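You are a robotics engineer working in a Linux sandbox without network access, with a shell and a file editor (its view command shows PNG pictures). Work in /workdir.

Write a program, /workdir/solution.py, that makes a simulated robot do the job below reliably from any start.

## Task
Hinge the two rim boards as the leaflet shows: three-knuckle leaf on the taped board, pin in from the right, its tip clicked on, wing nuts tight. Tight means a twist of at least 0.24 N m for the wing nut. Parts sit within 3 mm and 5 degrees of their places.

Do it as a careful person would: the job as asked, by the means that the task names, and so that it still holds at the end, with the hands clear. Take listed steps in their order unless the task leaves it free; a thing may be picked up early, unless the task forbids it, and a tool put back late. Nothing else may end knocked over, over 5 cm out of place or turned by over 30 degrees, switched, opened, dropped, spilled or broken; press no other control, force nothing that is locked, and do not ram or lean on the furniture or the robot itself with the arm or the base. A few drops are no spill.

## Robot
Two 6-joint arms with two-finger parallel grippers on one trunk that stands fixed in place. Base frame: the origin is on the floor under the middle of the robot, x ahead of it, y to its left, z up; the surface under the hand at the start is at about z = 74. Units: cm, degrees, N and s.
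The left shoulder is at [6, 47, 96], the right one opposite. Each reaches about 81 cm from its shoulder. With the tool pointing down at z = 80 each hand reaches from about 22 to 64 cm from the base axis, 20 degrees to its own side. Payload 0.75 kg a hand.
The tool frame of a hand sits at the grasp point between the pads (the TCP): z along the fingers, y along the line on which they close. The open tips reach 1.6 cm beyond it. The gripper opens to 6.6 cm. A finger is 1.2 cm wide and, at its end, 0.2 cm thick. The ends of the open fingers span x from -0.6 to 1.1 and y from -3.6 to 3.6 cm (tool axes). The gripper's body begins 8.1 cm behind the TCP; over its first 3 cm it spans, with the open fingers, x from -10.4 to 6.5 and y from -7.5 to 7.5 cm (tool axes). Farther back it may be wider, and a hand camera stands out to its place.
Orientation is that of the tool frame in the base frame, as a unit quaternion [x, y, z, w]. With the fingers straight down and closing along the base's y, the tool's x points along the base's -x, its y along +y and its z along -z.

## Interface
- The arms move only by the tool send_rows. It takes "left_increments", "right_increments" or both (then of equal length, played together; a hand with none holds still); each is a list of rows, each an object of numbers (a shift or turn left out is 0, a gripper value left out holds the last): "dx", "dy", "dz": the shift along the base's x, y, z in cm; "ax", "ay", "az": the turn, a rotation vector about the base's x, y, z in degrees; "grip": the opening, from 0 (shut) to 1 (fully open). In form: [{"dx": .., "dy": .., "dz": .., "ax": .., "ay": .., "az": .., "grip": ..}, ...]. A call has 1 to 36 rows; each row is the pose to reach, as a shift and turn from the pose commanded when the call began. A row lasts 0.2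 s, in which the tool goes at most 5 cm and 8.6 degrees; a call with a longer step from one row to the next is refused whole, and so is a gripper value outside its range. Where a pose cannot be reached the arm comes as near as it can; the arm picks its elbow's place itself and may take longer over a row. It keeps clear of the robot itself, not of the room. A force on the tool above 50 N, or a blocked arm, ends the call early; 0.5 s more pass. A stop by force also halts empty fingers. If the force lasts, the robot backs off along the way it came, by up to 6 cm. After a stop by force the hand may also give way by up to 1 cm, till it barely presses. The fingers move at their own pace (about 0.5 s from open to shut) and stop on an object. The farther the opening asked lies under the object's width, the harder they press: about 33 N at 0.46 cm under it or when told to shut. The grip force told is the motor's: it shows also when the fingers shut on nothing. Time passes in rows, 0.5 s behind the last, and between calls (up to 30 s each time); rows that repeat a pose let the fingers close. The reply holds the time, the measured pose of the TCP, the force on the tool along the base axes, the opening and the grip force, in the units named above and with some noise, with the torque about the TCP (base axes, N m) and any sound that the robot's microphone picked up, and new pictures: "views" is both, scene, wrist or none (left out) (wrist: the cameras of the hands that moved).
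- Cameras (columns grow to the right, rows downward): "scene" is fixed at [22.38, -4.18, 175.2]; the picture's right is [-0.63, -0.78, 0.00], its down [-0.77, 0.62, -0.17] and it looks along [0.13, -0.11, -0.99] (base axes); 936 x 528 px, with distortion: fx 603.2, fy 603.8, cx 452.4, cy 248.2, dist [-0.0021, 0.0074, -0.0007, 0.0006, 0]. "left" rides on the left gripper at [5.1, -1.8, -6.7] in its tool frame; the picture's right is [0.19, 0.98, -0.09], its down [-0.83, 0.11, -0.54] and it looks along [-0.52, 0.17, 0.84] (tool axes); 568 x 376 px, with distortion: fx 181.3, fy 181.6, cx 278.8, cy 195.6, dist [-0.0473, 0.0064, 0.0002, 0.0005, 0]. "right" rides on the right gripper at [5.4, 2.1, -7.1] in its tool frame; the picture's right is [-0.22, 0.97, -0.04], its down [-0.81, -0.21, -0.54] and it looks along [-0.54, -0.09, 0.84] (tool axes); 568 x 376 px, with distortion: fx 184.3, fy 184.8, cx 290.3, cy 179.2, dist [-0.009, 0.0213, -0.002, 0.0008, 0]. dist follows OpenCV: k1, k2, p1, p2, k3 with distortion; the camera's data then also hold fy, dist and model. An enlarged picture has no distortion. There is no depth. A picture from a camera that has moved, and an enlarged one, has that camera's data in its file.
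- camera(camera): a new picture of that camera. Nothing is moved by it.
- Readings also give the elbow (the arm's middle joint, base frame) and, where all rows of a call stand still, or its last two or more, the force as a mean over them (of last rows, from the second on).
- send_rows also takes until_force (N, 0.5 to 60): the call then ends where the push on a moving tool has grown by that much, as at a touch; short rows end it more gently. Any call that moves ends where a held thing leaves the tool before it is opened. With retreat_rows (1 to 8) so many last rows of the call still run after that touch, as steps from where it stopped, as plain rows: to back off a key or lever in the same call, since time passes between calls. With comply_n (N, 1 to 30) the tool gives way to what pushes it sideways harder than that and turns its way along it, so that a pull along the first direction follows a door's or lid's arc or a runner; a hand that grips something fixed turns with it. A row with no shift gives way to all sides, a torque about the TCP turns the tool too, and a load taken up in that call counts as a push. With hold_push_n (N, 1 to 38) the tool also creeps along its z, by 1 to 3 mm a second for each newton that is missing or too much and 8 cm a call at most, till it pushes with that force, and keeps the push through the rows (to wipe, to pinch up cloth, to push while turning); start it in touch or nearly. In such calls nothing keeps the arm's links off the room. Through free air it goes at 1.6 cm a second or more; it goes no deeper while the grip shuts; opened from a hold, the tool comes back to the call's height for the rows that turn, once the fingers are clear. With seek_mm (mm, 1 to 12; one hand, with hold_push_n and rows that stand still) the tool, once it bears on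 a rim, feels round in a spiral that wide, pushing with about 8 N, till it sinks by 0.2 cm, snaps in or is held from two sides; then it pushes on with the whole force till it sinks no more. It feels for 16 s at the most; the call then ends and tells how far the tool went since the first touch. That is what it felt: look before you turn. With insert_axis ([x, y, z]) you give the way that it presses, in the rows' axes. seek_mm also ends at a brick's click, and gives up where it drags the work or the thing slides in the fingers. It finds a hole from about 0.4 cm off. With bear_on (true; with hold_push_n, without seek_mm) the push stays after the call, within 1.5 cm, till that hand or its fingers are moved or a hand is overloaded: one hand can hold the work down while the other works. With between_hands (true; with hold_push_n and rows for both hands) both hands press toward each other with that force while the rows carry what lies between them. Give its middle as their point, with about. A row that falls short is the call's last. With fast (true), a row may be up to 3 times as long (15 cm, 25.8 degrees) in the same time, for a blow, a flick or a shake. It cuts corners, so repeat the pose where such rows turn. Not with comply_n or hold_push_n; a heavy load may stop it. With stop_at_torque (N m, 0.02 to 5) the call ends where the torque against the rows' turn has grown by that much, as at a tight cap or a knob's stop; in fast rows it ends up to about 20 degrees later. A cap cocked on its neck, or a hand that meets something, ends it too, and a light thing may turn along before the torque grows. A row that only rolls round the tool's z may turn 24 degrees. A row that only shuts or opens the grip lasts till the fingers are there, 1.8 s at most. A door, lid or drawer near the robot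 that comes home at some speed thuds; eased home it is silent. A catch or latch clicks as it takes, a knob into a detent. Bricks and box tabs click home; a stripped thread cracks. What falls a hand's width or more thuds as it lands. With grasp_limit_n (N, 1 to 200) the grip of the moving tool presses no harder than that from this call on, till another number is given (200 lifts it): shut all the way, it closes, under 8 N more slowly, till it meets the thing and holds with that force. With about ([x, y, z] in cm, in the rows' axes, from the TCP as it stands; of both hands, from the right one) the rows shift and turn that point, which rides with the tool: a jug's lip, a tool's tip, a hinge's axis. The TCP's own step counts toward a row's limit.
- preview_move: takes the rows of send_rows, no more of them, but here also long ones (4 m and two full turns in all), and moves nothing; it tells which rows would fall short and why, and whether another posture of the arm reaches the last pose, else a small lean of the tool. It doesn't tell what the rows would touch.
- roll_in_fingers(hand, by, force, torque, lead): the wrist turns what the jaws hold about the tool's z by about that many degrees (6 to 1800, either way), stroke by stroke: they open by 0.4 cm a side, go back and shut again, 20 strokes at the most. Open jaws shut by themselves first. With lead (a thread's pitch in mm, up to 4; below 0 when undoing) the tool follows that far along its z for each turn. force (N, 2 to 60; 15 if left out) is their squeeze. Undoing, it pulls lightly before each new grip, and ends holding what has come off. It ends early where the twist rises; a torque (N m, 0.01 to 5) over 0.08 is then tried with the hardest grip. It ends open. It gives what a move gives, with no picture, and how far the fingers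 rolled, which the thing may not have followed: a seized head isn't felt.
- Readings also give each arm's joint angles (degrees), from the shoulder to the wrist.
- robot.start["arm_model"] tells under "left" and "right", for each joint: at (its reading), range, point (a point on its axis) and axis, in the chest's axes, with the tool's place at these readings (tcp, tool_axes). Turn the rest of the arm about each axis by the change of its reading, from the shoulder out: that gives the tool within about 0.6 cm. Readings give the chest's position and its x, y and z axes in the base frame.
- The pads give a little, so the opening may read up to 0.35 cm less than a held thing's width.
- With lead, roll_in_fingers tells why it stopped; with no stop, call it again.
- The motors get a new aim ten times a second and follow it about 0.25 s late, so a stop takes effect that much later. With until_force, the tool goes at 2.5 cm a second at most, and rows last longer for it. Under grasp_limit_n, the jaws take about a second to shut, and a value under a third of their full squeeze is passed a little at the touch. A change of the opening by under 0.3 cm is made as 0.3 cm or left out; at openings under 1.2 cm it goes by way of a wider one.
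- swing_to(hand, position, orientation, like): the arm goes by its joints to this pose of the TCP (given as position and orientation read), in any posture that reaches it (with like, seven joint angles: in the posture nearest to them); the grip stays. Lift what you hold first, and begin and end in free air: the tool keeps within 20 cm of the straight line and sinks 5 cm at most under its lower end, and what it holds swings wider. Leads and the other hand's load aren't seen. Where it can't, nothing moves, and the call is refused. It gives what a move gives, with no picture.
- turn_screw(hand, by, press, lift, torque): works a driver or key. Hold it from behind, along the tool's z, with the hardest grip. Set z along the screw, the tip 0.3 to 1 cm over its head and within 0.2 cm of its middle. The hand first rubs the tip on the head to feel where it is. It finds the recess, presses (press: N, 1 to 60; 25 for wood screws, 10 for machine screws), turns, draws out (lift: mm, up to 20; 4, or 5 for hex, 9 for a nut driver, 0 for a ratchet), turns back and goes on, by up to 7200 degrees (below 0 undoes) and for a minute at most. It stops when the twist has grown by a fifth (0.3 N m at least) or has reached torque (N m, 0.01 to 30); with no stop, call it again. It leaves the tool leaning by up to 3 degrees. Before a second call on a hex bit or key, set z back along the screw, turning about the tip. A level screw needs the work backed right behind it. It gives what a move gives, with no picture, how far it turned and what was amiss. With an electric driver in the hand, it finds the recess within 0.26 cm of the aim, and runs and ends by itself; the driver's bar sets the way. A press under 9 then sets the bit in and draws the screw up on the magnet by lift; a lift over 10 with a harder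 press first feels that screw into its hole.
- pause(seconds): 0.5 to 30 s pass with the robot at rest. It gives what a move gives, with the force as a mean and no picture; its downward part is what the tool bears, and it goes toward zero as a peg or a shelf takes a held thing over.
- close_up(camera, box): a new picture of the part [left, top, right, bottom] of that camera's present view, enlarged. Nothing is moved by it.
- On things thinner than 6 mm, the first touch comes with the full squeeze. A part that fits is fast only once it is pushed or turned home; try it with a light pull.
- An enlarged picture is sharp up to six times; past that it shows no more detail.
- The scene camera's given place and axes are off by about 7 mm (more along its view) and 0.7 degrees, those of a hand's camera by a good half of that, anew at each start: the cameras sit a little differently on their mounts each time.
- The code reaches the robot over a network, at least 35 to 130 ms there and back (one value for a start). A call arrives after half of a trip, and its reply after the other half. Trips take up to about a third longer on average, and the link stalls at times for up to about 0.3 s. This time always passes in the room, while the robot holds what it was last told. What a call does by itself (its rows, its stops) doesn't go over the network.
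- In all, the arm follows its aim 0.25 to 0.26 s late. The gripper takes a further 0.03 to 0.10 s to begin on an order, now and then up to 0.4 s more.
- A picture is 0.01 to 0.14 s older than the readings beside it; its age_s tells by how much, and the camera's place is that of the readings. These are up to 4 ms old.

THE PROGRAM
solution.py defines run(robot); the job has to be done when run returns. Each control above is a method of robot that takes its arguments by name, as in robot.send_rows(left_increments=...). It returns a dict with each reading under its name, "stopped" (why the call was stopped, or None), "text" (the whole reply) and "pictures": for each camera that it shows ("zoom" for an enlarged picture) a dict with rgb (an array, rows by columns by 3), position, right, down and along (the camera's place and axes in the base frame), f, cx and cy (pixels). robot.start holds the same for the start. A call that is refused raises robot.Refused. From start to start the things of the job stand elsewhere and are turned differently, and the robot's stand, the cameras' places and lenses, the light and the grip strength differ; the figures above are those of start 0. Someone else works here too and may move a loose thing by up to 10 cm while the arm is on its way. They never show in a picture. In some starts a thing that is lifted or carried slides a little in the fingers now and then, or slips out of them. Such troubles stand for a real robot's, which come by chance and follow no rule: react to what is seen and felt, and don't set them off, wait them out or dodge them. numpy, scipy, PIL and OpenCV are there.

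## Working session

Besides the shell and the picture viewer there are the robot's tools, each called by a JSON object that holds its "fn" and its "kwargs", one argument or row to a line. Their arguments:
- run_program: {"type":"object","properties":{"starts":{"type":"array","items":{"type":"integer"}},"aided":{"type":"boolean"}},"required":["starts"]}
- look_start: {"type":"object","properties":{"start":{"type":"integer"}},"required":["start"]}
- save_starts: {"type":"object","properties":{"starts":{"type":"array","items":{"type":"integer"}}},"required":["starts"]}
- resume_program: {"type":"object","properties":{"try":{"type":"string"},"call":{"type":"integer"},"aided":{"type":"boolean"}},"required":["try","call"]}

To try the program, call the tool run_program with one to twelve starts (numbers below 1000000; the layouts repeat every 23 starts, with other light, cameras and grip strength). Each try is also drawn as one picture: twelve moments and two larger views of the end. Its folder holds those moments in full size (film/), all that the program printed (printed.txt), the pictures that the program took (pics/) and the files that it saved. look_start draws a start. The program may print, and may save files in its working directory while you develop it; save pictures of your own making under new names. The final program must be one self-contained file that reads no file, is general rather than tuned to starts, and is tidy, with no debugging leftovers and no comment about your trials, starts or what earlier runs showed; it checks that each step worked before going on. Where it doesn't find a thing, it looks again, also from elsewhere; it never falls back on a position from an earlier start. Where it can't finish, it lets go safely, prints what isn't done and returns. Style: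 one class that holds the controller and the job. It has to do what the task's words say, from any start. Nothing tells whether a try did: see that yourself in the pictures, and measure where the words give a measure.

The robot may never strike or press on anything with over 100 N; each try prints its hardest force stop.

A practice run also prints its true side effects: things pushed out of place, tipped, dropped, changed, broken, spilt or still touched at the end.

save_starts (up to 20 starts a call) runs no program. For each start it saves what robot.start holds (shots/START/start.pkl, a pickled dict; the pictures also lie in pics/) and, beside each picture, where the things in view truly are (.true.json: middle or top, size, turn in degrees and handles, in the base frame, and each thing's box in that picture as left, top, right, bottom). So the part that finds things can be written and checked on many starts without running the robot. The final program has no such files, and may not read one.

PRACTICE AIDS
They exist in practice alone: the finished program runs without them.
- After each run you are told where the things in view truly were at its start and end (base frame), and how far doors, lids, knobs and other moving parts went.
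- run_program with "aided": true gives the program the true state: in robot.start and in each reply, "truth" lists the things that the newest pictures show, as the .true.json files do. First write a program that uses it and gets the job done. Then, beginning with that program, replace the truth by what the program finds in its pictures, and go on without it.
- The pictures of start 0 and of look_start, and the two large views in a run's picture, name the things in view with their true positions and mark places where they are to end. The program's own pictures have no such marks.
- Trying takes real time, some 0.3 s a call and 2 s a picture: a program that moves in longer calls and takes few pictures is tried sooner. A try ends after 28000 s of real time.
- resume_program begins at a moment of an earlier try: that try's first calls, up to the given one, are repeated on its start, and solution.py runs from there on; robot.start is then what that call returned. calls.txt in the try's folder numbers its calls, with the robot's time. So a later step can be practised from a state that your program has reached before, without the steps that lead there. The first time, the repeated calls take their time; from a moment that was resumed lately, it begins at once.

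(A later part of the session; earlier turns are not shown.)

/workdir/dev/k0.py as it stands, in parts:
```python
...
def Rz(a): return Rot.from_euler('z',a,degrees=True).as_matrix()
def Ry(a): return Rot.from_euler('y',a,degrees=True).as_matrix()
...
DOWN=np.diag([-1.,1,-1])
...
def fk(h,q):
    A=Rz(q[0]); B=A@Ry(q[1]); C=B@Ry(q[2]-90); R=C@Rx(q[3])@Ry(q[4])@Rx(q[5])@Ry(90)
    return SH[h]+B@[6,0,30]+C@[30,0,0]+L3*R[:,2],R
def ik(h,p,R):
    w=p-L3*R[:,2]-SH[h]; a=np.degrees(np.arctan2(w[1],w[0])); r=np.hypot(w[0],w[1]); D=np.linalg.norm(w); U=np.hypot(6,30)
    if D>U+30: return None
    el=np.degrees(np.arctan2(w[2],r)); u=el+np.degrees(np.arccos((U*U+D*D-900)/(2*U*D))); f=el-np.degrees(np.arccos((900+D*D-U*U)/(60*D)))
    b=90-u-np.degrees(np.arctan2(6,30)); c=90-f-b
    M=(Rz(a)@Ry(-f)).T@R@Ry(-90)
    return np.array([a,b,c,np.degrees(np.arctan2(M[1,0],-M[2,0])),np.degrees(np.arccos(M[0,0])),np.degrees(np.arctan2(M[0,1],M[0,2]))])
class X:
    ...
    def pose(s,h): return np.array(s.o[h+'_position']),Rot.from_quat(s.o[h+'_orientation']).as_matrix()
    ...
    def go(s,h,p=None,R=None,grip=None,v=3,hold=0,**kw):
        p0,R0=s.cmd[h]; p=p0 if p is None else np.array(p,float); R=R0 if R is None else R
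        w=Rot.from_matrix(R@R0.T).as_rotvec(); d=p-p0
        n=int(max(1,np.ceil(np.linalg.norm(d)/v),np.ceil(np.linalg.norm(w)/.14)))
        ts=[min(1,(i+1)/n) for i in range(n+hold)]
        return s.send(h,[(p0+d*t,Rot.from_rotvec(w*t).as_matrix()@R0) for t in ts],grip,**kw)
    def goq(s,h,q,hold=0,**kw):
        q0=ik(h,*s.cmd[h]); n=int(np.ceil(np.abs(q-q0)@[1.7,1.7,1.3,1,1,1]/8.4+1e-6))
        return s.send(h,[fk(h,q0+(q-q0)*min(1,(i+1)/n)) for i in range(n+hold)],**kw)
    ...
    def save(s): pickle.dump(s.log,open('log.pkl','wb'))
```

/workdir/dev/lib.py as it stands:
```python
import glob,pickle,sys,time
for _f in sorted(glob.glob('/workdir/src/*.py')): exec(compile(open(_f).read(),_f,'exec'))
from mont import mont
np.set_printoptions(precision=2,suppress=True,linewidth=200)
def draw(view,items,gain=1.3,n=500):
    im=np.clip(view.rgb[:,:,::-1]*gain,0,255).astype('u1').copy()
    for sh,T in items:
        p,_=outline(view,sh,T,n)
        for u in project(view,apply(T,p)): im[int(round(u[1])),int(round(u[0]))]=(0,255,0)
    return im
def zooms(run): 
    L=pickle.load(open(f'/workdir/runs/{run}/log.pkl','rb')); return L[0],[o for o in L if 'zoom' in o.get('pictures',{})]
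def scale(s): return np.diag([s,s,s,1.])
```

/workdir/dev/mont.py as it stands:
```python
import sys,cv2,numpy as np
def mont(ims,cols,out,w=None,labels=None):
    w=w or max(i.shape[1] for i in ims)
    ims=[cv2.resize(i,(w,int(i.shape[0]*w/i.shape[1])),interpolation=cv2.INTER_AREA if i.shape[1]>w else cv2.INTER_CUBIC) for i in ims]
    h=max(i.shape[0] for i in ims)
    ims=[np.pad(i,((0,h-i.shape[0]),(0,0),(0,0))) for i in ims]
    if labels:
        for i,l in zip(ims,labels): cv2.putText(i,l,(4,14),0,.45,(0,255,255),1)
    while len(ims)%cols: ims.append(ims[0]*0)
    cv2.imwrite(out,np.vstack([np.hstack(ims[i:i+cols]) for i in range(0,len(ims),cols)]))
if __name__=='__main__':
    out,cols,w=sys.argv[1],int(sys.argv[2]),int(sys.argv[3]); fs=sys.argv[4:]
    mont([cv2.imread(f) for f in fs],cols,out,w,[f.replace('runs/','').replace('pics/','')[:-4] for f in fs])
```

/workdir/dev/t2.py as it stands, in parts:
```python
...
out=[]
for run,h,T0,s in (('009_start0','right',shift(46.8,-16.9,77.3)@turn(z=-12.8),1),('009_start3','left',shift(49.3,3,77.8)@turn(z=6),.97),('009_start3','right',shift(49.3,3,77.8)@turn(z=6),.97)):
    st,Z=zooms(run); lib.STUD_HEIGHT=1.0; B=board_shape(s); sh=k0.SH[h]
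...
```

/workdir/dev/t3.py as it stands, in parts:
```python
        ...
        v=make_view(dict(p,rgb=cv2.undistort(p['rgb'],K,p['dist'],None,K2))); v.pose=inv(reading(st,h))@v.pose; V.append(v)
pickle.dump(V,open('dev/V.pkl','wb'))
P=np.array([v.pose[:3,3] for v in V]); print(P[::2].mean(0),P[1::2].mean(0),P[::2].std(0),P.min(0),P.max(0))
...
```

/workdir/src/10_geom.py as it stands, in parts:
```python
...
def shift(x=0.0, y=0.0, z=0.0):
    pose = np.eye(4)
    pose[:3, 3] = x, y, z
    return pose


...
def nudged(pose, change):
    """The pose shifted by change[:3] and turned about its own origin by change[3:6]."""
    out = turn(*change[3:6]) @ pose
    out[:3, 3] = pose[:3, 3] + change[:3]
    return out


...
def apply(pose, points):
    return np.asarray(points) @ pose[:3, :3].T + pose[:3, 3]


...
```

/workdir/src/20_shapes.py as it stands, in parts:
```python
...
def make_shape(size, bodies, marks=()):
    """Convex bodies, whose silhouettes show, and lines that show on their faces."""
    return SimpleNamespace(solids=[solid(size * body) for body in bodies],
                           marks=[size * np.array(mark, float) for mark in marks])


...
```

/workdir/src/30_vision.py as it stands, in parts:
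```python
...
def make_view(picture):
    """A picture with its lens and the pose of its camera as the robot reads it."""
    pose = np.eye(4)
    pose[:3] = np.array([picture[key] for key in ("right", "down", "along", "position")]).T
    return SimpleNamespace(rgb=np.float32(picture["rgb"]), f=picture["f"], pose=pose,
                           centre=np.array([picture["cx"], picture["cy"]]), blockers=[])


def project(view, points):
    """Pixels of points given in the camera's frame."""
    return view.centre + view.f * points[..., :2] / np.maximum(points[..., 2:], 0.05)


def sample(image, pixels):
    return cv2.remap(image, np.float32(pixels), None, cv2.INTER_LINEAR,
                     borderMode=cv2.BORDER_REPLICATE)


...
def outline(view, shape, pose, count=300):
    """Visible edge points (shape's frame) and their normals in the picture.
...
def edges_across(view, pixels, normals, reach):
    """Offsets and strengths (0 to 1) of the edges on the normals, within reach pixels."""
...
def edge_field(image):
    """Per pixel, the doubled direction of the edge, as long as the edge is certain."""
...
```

View /workdir/dev/a.jpg

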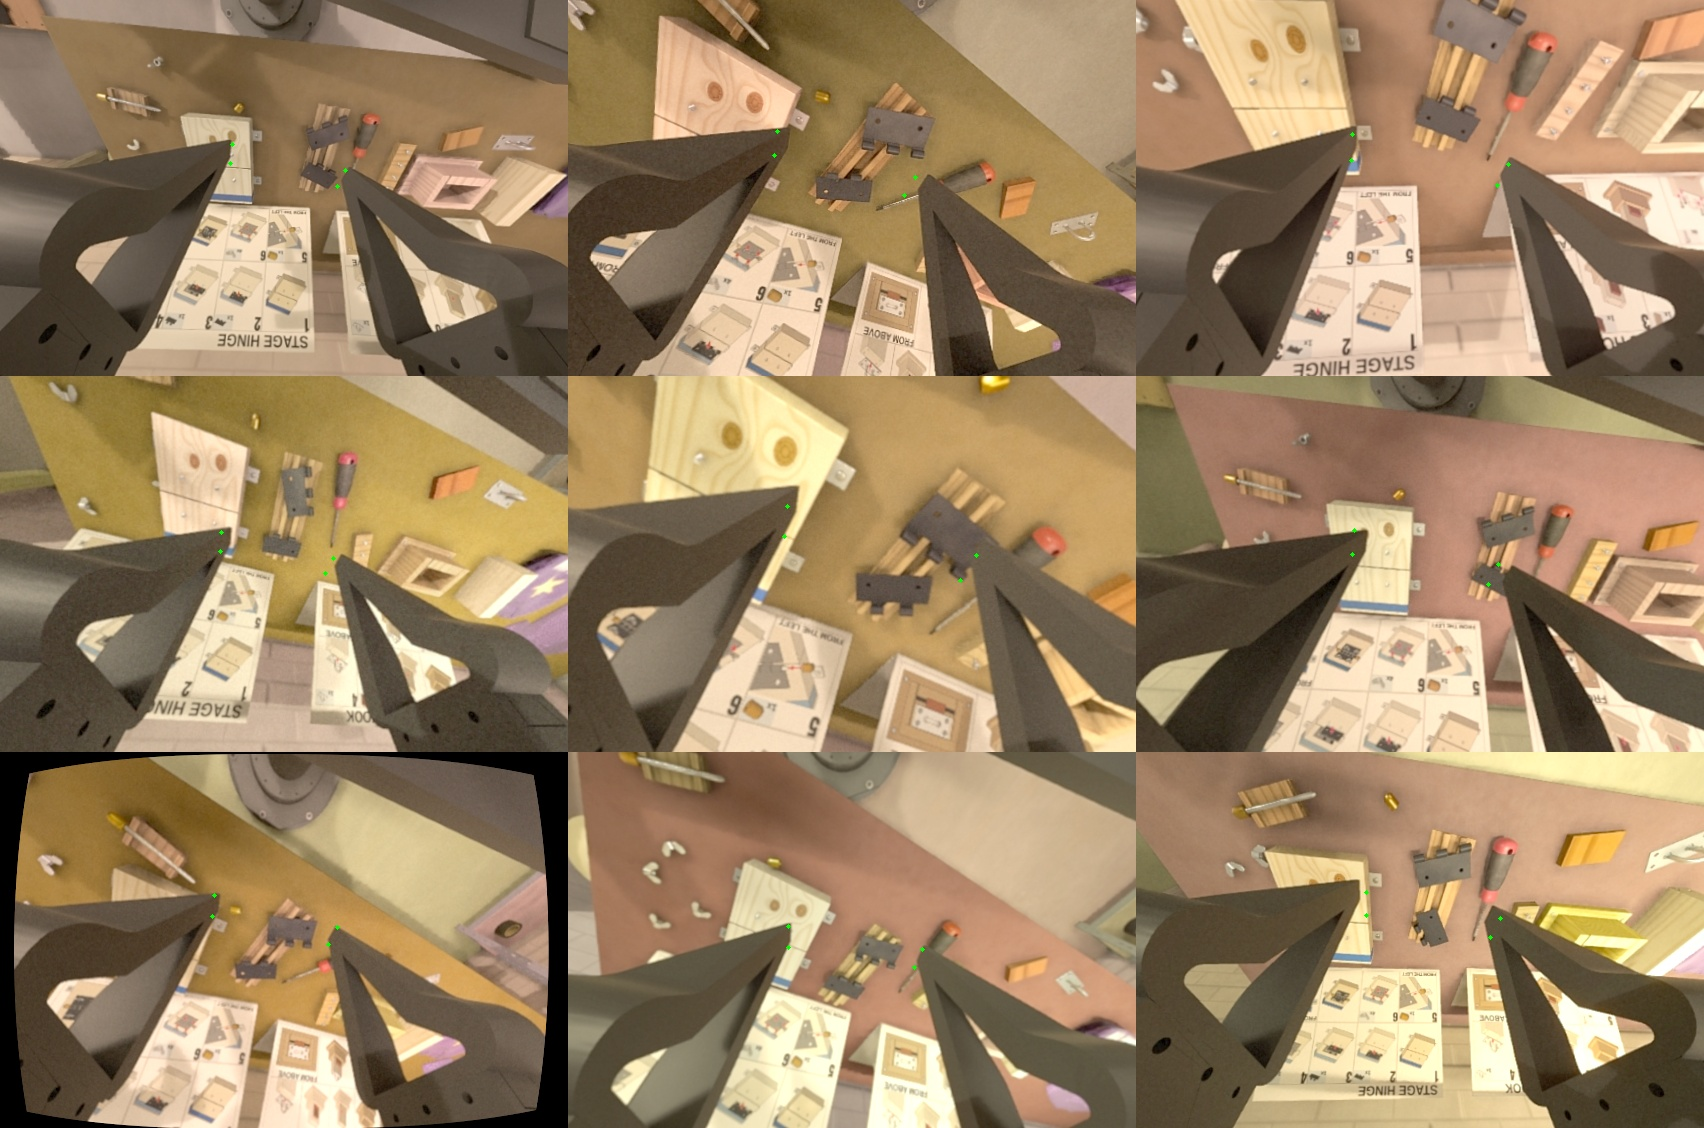

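```bash
cd /workdir && cat >> dev/lib.py <<'E'
def reading(o,h):
    T=np.eye(4); T[:3,3]=o[h+'_position']; T[:3,:3]=Rotation.from_quat(o[h+'_orientation']).as_matrix(); return T
def fit_shape(bodies,th0,sth,items,spread,reaches):
    """bodies(th)->(list of vertex arrays, marks); items (view, place(x), idx, count)"""
    n=len(th0); sp=np.r_[sth,spread]; x=np.zeros(len(sp))
    for reach in reaches:
        th=th0+x[:n]*sth; b,m=bodies(th); sh=make_shape(1,b,m); allv=lambda t:np.vstack(sum(map(list,bodies(t)),[]))
        Vx=allv(th); dV=np.array([(allv(th+1e-3*sth*e)-Vx)/1e-3 for e in np.eye(n)])
        E=[];k=0
        for bb in b:
            s=ConvexHull(bb).simplices+k; E+=[s[:,:2],s[:,1:],s[:,::2]]; k+=len(bb)
        for mm in m: E.append(np.c_[np.arange(len(mm)-1),np.arange(1,len(mm))]+k); k+=len(mm)
        E=np.unique(np.sort(np.vstack(E)),axis=0); A=Vx[E[:,0]]; D=Vx[E[:,1]]-A
        Js,Os,Ss=[],[],[]
        for v,place,idx,count in items:
            xs=x[n:]*spread; T=place(xs); P,N=outline(v,sh,T,count)
            if len(P)<3: continue
            t=np.clip(((P[:,None]-A)*D).sum(2)/(D*D).sum(1),0,1); e=norm(P[:,None]-A-t[...,None]*D,axis=2).argmin(1); t=t[np.arange(len(P)),e][:,None]
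            px=project(v,apply(T,P)); J=np.zeros((len(P),len(x)))
            for j in range(n): J[:,j]=((project(v,apply(T,P+1e-3*(dV[j][E[e,0]]*(1-t)+dV[j][E[e,1]]*t)))-px)*N).sum(1)/1e-3
            for j in idx:
                y=xs.copy(); y[j]+=1e-3*spread[j]; J[:,n+j]=((project(v,apply(place(y),P))-px)*N).sum(1)/1e-3
            o,s=edges_across(v,px,N,int(reach)+3); Js.append(J);Os.append(o);Ss.append(s)
        J,O,S=map(np.vstack,(Js,Os,Ss)); r=np.arange(len(J)); step=0*x
        for w in reach*np.array([.7,.5,.4,.33]):
            vo=S/(1+((O-(J@step)[:,None])/w)**2)**2; b=vo.argmax(1); W=vo[r,b]/(1+.3*reach)**2
            H=J.T@(W[:,None]*J)+np.eye(len(x)); step=np.linalg.solve(H,J.T@(W*O[r,b])-x)
        x+=step
    return th0+x[:n]*sth,np.sqrt(np.diag(inv(H)))[:n]*sth,x[n:]*spread
E
cat > dev/t4.py <<'E'
from lib import *
V=pickle.load(open('dev/V.pkl','rb'))
G=[[(v,6.6)] for v in V]
for run,h in (('009_start0','right'),('009_start3','left'),('009_start3','right')):
    st,Z=zooms(run); vs=[make_view(o['pictures']['zoom']) for o in Z if o.get('hand')==h]; v=vs[0]; v.rgb=np.mean([u.rgb for u in vs],0)
    v.pose=inv(reading(st,h))@make_view(st['pictures'][h]).pose; G.append([(v,6.6)]*4)
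st,Z=zooms('006_start0')
for o,w in zip(Z,(6.6,3.3,1.29)):
    v=make_view(o['pictures']['zoom']); v.pose=G[-3][0][0].pose; G[-3].append((v,w))
def bodies(t):
    z=1.6+t[0]; zb=-2.0
    return [np.array([(t[1],t[3],z),(t[2],t[3],z),(t[1],t[4],z),(t[2],t[4],z),(t[5],t[11],zb),(t[6],t[11],zb),(t[7],t[8],zb),(t[9],t[10],zb)])],[]
th0=np.array([0,.6,-.6,0,.2,2.3,-.8,2.3,1.2,-.8,1.2,0]); sth=np.array([.02,.1,.1,.05,.05,.5,.5,.5,.5,.1,.1,.02])
blk=make_shape(1,[box((-3,3.5),(-7,7),(-2.1,-1.9))])
from scipy.ndimage import maximum_filter
def fingers(w): return [shift(y=w/2),np.diag([1,-1,1,1])@shift(y=w/2)]
for rep in range(2):
  items=[]; sh=make_shape(1,*bodies(th0)); inits=[]
  for i,g in enumerate(G):
    v=g[0][0]; F=edge_field(cv2.GaussianBlur(v.rgb,(0,0),1)); grid=box(*[np.arange(-.9,.91,.08)]*3); sc=0
    for Tf in fingers(6.6):
        P,N=outline(v,sh,inv(v.pose)@Tf,100); k=P[:,2]>-1.9; P=apply(Tf,P[k]); a=2*np.arctan2(N[k,1],N[k,0])
        f=sample(F,project(v,apply(inv(v.pose),P[None]-grid[:,None]))); sc=sc+(f[...,0]*np.cos(a)+f[...,1]*np.sin(a))@np.exp(P[:,2]*(1 if rep==0 else .3))
    T=shift(*grid[np.argmax(sc)])@v.pose; inits.append(grid[np.argmax(sc)])
    for v,w in g:
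        for Tf in fingers(w): items.append((v,lambda x,i=i,T=T,Tf=Tf:inv(nudged(T,x[6*i:6*i+6]))@Tf,range(6*i,6*i+6),120))
  th0,sd,x=fit_shape(bodies,th0,sth,items,np.tile([.2,.2,.2,.3,.3,.3],len(G)),(25,16,10,6,4,3,3,3)[rep*2:])
  e=np.array(inits)+x.reshape(-1,6)[:,:3]
  np.set_printoptions(precision=3);print(th0,sd,e.mean(0),e.std(0),x.reshape(-1,6)[:,3:].std(0),e[-3:],x.reshape(-1,6)[-3:,3:],sep='\n')
sh=make_shape(1,*bodies(th0))
mont([draw(items[i][0],[(sh,items[i+k][1](x)) for k in (0,1)]) for i in (0,2,4,6,-2,-10,-18,-20,-22)],3,'dev/a.jpg')
E
python3 dev/t4.py
```

```text
[-0.052  0.639 -0.304 -0.06   0.124  1.954 -1.332  1.513  1.267 -0.669  0.997  0.162]
[0.015 0.026 0.027 0.008 0.015 0.025 0.029 0.026 0.015 0.057 0.018 0.009]
[-0.348 -0.155  0.223]
[0.31  0.269 0.425]
[0.232 0.128 0.233]
[[-0.317 -0.7    0.956]
 [-0.414  0.031  0.188]
 [-0.619 -0.157  0.392]]
[[-0.311  0.491  0.201]
 [ 0.222  0.444 -0.275]
 [-0.658 -0.218  0.664]]
[-0.078  0.674 -0.285 -0.083  0.09   1.942 -1.436  1.456  1.43  -0.65   0.942  0.206]
[0.015 0.026 0.027 0.008 0.016 0.424 0.029 0.025 0.015 0.06  0.023 0.01 ]
[-0.357 -0.157  0.273]
[0.308 0.268 0.428]
[0.156 0.094 0.19 ]
[[-0.29  -0.695  1.025]
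 [-0.388  0.012  0.27 ]
 [-0.619 -0.142  0.45 ]]
[[-0.215  0.229  0.175]
 [-0.155  0.234 -0.019]
 [-0.469 -0.293  0.58 ]]
```

View /workdir/dev/a.jpg

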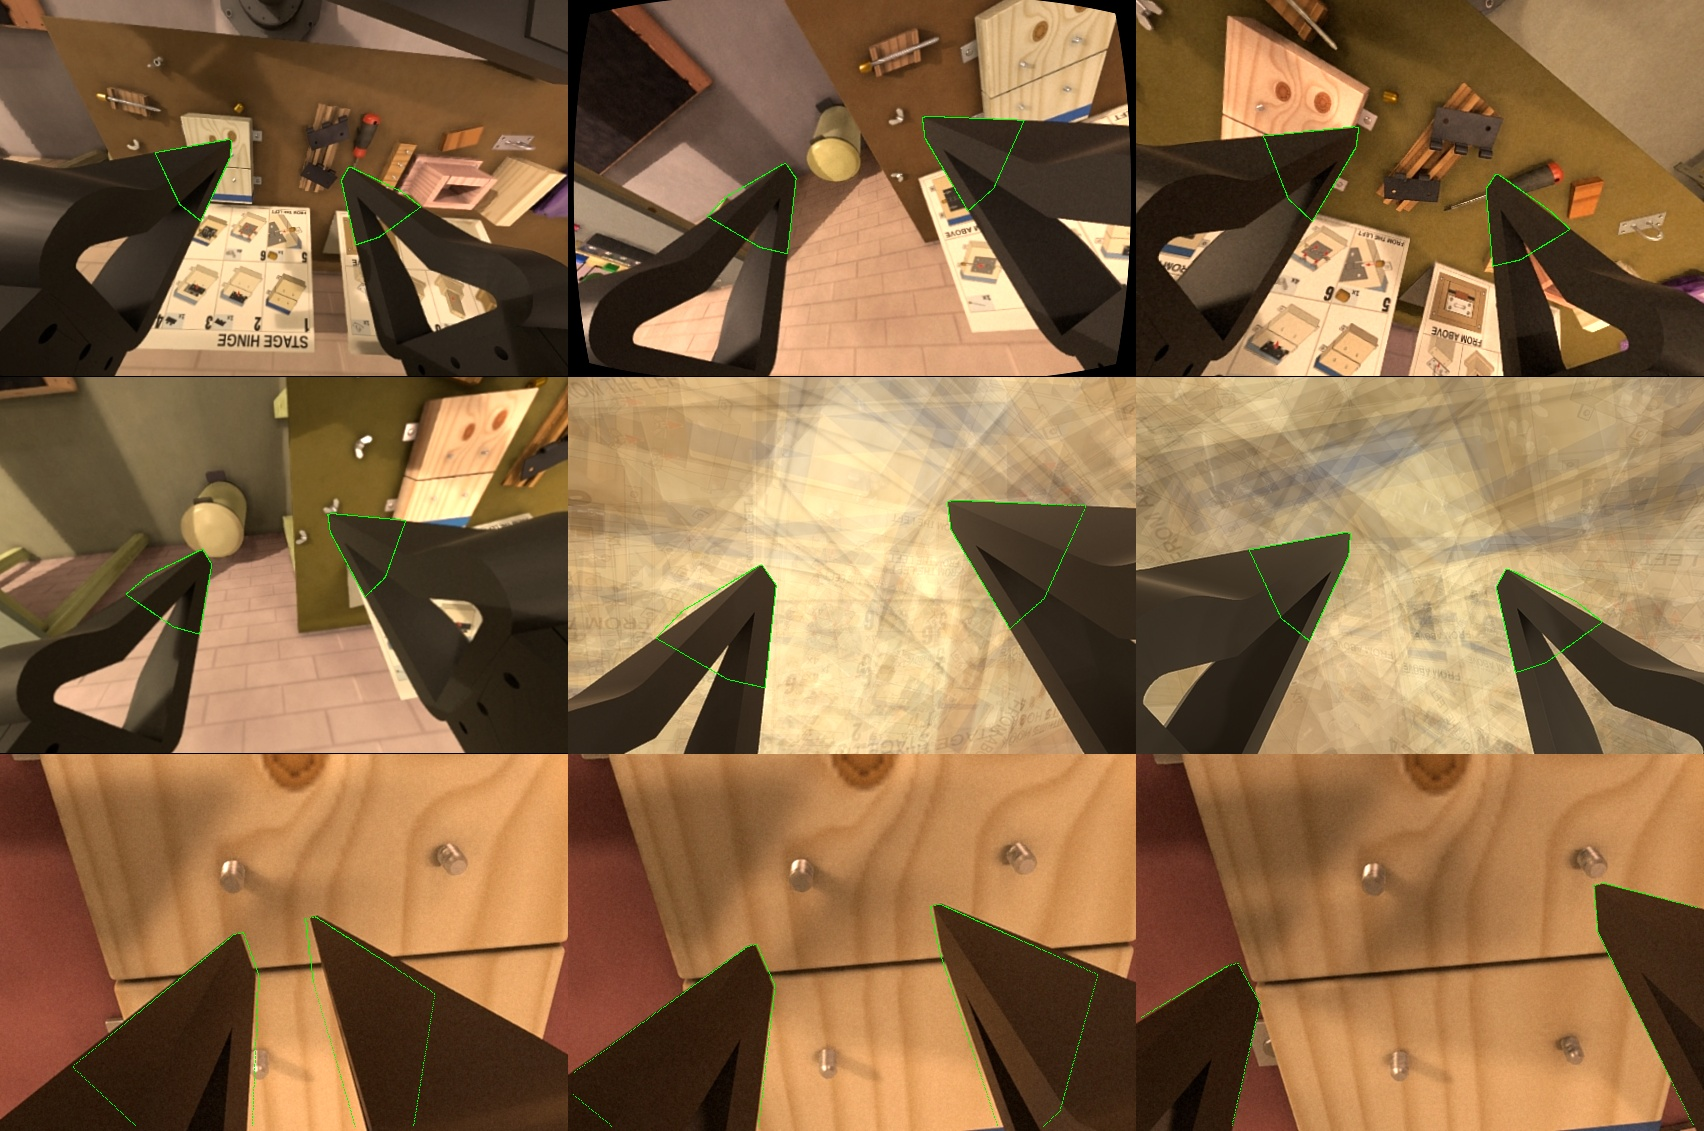

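```bash
cd /workdir && cat dev/k0.py - > solution.py <<'E'
import sys
def run(robot):
    sys.stdout=open('out.txt','w')
    np.set_printoptions(precision=2,suppress=True,linewidth=200)
    x=X(robot); h='right'
    x.go('left',[30,45,110],DOWN)
    q=ik(h,np.array([50,-8,92.]),Rz(40)@Ry(-30)@DOWN)
    x.goq(h,q,hold=3,grip=0)
    def rep(t): print(t,ik(h,*x.pose(h))-q,np.array(x.o['right_position']),x.o['right_force'],x.o['t'])
    def sw(q):
        p,R=fk(h,q); x.o=robot.swing_to(hand=h,position=p.tolist(),orientation=Rot.from_matrix(R).as_quat().tolist()); x.cmd[h]=p,R
    for j,st,n in ((4,.1,8),(3,.2,6),(2,-.1,10),(0,.05,4)):
        for i in range(n):
            q=q.copy(); q[j]+=st; sw(q); rep(f'j{j} {st}')
    x.o=robot.pause(seconds=1); rep('pause')
    for i in range(3):
        q=q+3; sw(q); x.o=robot.pause(seconds=1); rep('big')
    x.go(h,[42,-16,82],DOWN,hold=2)
    x.go(h,[42,-16,74],v=.3,until_force=6); print(x.o['text'])
    for i in range(2): x.go(h,hold=2); print(x.o['right_position'],x.o['right_force'])
    x.go(h,[42,-16,79],hold=2); print(x.o['right_position'],x.o['right_force'])
    x.go(h,[42,-16,84],hold=2); print(x.o['right_position'],x.o['right_force'])
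    sw(ik(h,np.array([42,-16,95.]),DOWN)); print(x.o['right_position'],x.o['right_force'])
    x.save()
E
```

```text
(no output)
```

{"fn": "run_program", "kwargs": {
  "starts": [0],
  "aided": true
}}

```text
start 0: the program ran to its end; ended at 51 s after 44 calls; force stops 0; side effects: none; picture: runs/010_start0/film.png
truly, at the start (base frame, cm): three-knuckle stage hinge leaf middle [39.2, 6.2, 76.5], turned 98.0 degrees; two-knuckle stage hinge leaf middle [49.8, 1.9, 76.5], turned 103.0 degrees; ball-head pin middle [32.1, -16.1, 75.4], turned -29.0 degrees; pin tip middle [38.1, -4.3, 74.7], turned 93.0 degrees; wing nut middle [38.1, -30.6, 74.6], turned 141.0 degrees; wing nut middle [27.6, -30.3, 74.6], turned 11.0 degrees; wing nut middle [46.8, -37.0, 74.6], turned -66.0 degrees; wing nut middle [51.3, -44.2, 74.6], turned -33.0 degrees; pin rest middle [32.0, -16.3, 74.9], turned -119.0 degrees; leaf rest middle [45.0, 3.4, 74.9], turned -110.0 degrees; cross screwdriver middle [47.0, 15.8, 75.4], turned -44.0 degrees; cross-head screw middle [54.7, 22.8, 75.9], turned -79.0 degrees; wedge middle [44.0, 30.8, 74.8], turned -55.0 degrees; cross-head screw middle [58.0, 23.4, 75.9], turned -79.0 degrees; screw block middle [59.7, 23.7, 74.9], turned -79.0 degrees
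truly, at the end (base frame, cm): three-knuckle stage hinge leaf middle [39.2, 6.2, 76.5], turned 98.0 degrees; two-knuckle stage hinge leaf middle [49.8, 1.9, 76.5], turned 103.0 degrees; ball-head pin middle [32.1, -16.1, 75.4], turned -29.0 degrees; pin tip middle [38.1, -4.3, 74.7], turned 93.0 degrees; wing nut middle [38.1, -30.6, 74.6], turned 141.0 degrees; wing nut middle [27.6, -30.3, 74.6], turned 11.0 degrees; wing nut middle [46.8, -37.0, 74.6], turned -66.0 degrees; wing nut middle [51.3, -44.2, 74.6], turned -33.0 degrees; pin rest middle [32.0, -16.3, 74.9], turned -119.0 degrees; leaf rest middle [45.0, 3.4, 74.9], turned -110.0 degrees; leaflet middle [71.3, -15.5, 86.7], turned -93.0 degrees; cross screwdriver middle [47.0, 15.8, 75.4], turned -44.0 degrees; eye hook middle [45.6, 45.9, 76.1], turned -51.0 degrees; wedge middle [44.0, 30.8, 74.8], turned -55.0 degrees; cross-head screw middle [54.7, 22.8, 75.9], turned -79.0 degrees
```

```bash
cd /workdir && R=$(ls -d runs/* | tail -1); cat $R/out.txt | sed -E 's/ +/ /g' | grep -v -E '^left|^chest'
```

```text
j4 0.1 [-0.15 0.21 1.11 0.28 -0.3 -0.28] [49.7 -8.39 91.08] [-8.8, -9.2, -0.5] 11.3
j4 0.1 [-0.15 0.24 1.07 0.28 -0.4 -0.27] [49.71 -8.38 91.07] [-9.4, -9.0, -0.6] 12.1
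j4 0.1 [-0.16 0.23 1.09 0.28 -0.51 -0.29] [49.71 -8.39 91.07] [-7.0, -7.2, 0.6] 12.9
j4 0.1 [-0.15 0.24 1.07 0.28 -0.6 -0.27] [49.71 -8.38 91.07] [-7.6, -6.3, -0.5] 13.7
j4 0.1 [-0.13 0.33 0.79 0.2 0.02 -0.17] [49.64 -8.44 91.05] [-8.0, -7.4, -0.6] 14.5
j4 0.1 [-0.13 0.33 0.79 0.2 -0.08 -0.17] [49.64 -8.44 91.05] [-9.0, -8.0, -1.1] 15.3
j4 0.1 [-0.13 0.33 0.79 0.2 -0.18 -0.17] [49.64 -8.44 91.05] [-8.2, -7.0, -0.3] 16.0
j4 0.1 [-0.13 0.33 0.79 0.2 -0.28 -0.17] [49.64 -8.44 91.05] [-2.9, -3.4, 1.1] 16.8
j3 0.2 [-0.13 0.33 0.79 -0. -0.28 -0.17] [49.64 -8.44 91.05] [-2.3, -2.1, 1.3] 17.6
j3 0.2 [-0.13 0.33 0.79 -0.2 -0.28 -0.17] [49.64 -8.44 91.05] [-1.4, -2.3, 1.4] 18.4
j3 0.2 [-0.06 0.38 0.63 0.21 -0.01 -0.04] [49.49 -8.29 91.05] [-7.8, -8.0, -0.4] 19.2
j3 0.2 [-0.1 0.35 0.7 0.23 -0.08 -0.33] [49.48 -8.29 91.05] [-8.4, -7.3, -0.2] 19.9
j3 0.2 [-0.04 0.39 0.65 -0.2 -0.03 -0.02] [49.48 -8.28 91.04] [-9.0, -6.8, -0.1] 20.7
j3 0.2 [-0.04 0.39 0.64 -0.37 -0.01 -0.14] [49.47 -8.27 91.04] [-8.0, -7.3, 0.0] 21.5
j2 -0.1 [-0.04 0.36 0.84 -0.3 0.02 -0.19] [49.42 -8.3 91. ] [-8.5, -7.3, -0.5] 22.3
j2 -0.1 [-0.05 0.42 0.6 -0.23 0.4 -0.25] [49.45 -8.27 91.1 ] [-9.6, -9.4, -1.9] 23.1
j2 -0.1 [-0.03 0.39 0.77 -0.18 0.3 -0.02] [49.42 -8.24 91.1 ] [-6.6, -5.8, 0.1] 23.9
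j2 -0.1 [-0.01 0.36 0.86 -0.25 0.24 0.04] [49.44 -8.22 91.15] [-10.0, -8.5, -0.6] 24.6
j2 -0.1 [-0.04 0.39 0.68 -0.14 0.34 -0.06] [49.52 -8.16 91.28] [-9.4, -8.4, -1.1] 25.4
j2 -0.1 [-0.04 0.38 0.81 0.02 0.27 -0.15] [49.5 -8.13 91.28] [-6.1, -6.6, 0.2] 26.2
j2 -0.1 [-0.06 0.44 0.6 0.13 0.35 -0.27] [49.58 -8.04 91.41] [-10.4, -8.9, -1.4] 27.0
j2 -0.1 [-0.04 0.4 0.75 0.06 0.25 -0.21] [49.59 -8.03 91.44] [-10.6, -8.5, -0.5] 27.8
j2 -0.1 [-0.05 0.4 0.59 0.07 0.51 -0.23] [49.63 -8.01 91.57] [-10.4, -9.1, -1.8] 28.5
j2 -0.1 [-0.01 0.39 0.72 0.1 0.45 0.06] [49.6 -7.97 91.57] [-7.4, -6.5, 0.2] 29.3
j0 0.05 [-0.09 0.37 0.78 -0.11 0.24 -0. ] [49.68 -8. 91.59] [-6.3, -5.6, 1.3] 30.1
j0 0.05 [-0.04 0.4 0.76 -0.18 0.22 0.14] [49.63 -7.93 91.57] [-6.3, -6.0, 1.1] 30.9
j0 0.05 [-0.09 0.4 0.76 -0.18 0.22 0.14] [49.63 -7.93 91.57] [-6.6, -7.0, 0.1] 31.7
j0 0.05 [-0.06 0.41 0.75 -0.23 0.22 0.24] [49.59 -7.88 91.57] [-6.6, -6.5, -0.6] 32.4
pause [-0.06 0.41 0.75 -0.23 0.22 0.24] [49.59 -7.88 91.57] [-5.1, -6.6, 0.1] 34.0
big [-0.12 0.42 -0.32 -0.11 0.14 -0.12] [45.39 -6.74 86.91] [2.0, 2.1, 2.4] 36.4
big [-0.2 0.38 -0.15 -0.01 0.04 -0.2 ] [40.43 -6.7 82.06] [2.8, 1.9, 2.8] 38.8
big [ 0. 0.31 0.06 -0.29 0.01 0.09] [35.1 -7.3 77.83] [-0.6, -1.3, 2.3] 41.2
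STOP stopped in row 5 (right hand): the force on the tool changed by as much as was asked; the commanded pose now lies on the row's line, as far along as the tool got ["stopped in row 5 (right hand): the force on the tool changed by as much as was asked; the commanded pose now lies on the row's line, as far along as the tool got"]
t: 44.9
right_position: [36.94, -12.35, 79.1]
right_orientation: [-0.045, 0.998, -0.003, -0.037]
right_force: [1.9, 1.4, 0.2]
right_torque: [-0.13, 0.2, -0.03]
right_gripper_width: 0.0
right_gripper_force: 25.8
right_joint angles: [47.1, 37.4, 0.0, 87.5, 3.3, 58.3, 40.1]
right_elbow: [21.61, -30.21, 116.22]
right joints allow a turn about the tool's z of: [130.0, -210.0]
stopped in row 5 (right hand): the force on the tool changed by as much as was asked; the commanded pose now lies on the row's line, as far along as the tool got
[36.94, -12.35, 79.1] [2.1, 2.5, -0.1]
[36.94, -12.35, 79.1] [1.9, 1.6, 0.4]
[36.55, -12.78, 82.64] [-2.3, -1.4, -5.8]
[36.82, -12.52, 87.53] [-1.1, -1.7, -6.0]
[41.54, -16.13, 92.46] [-2.0, -1.2, -4.3]
```

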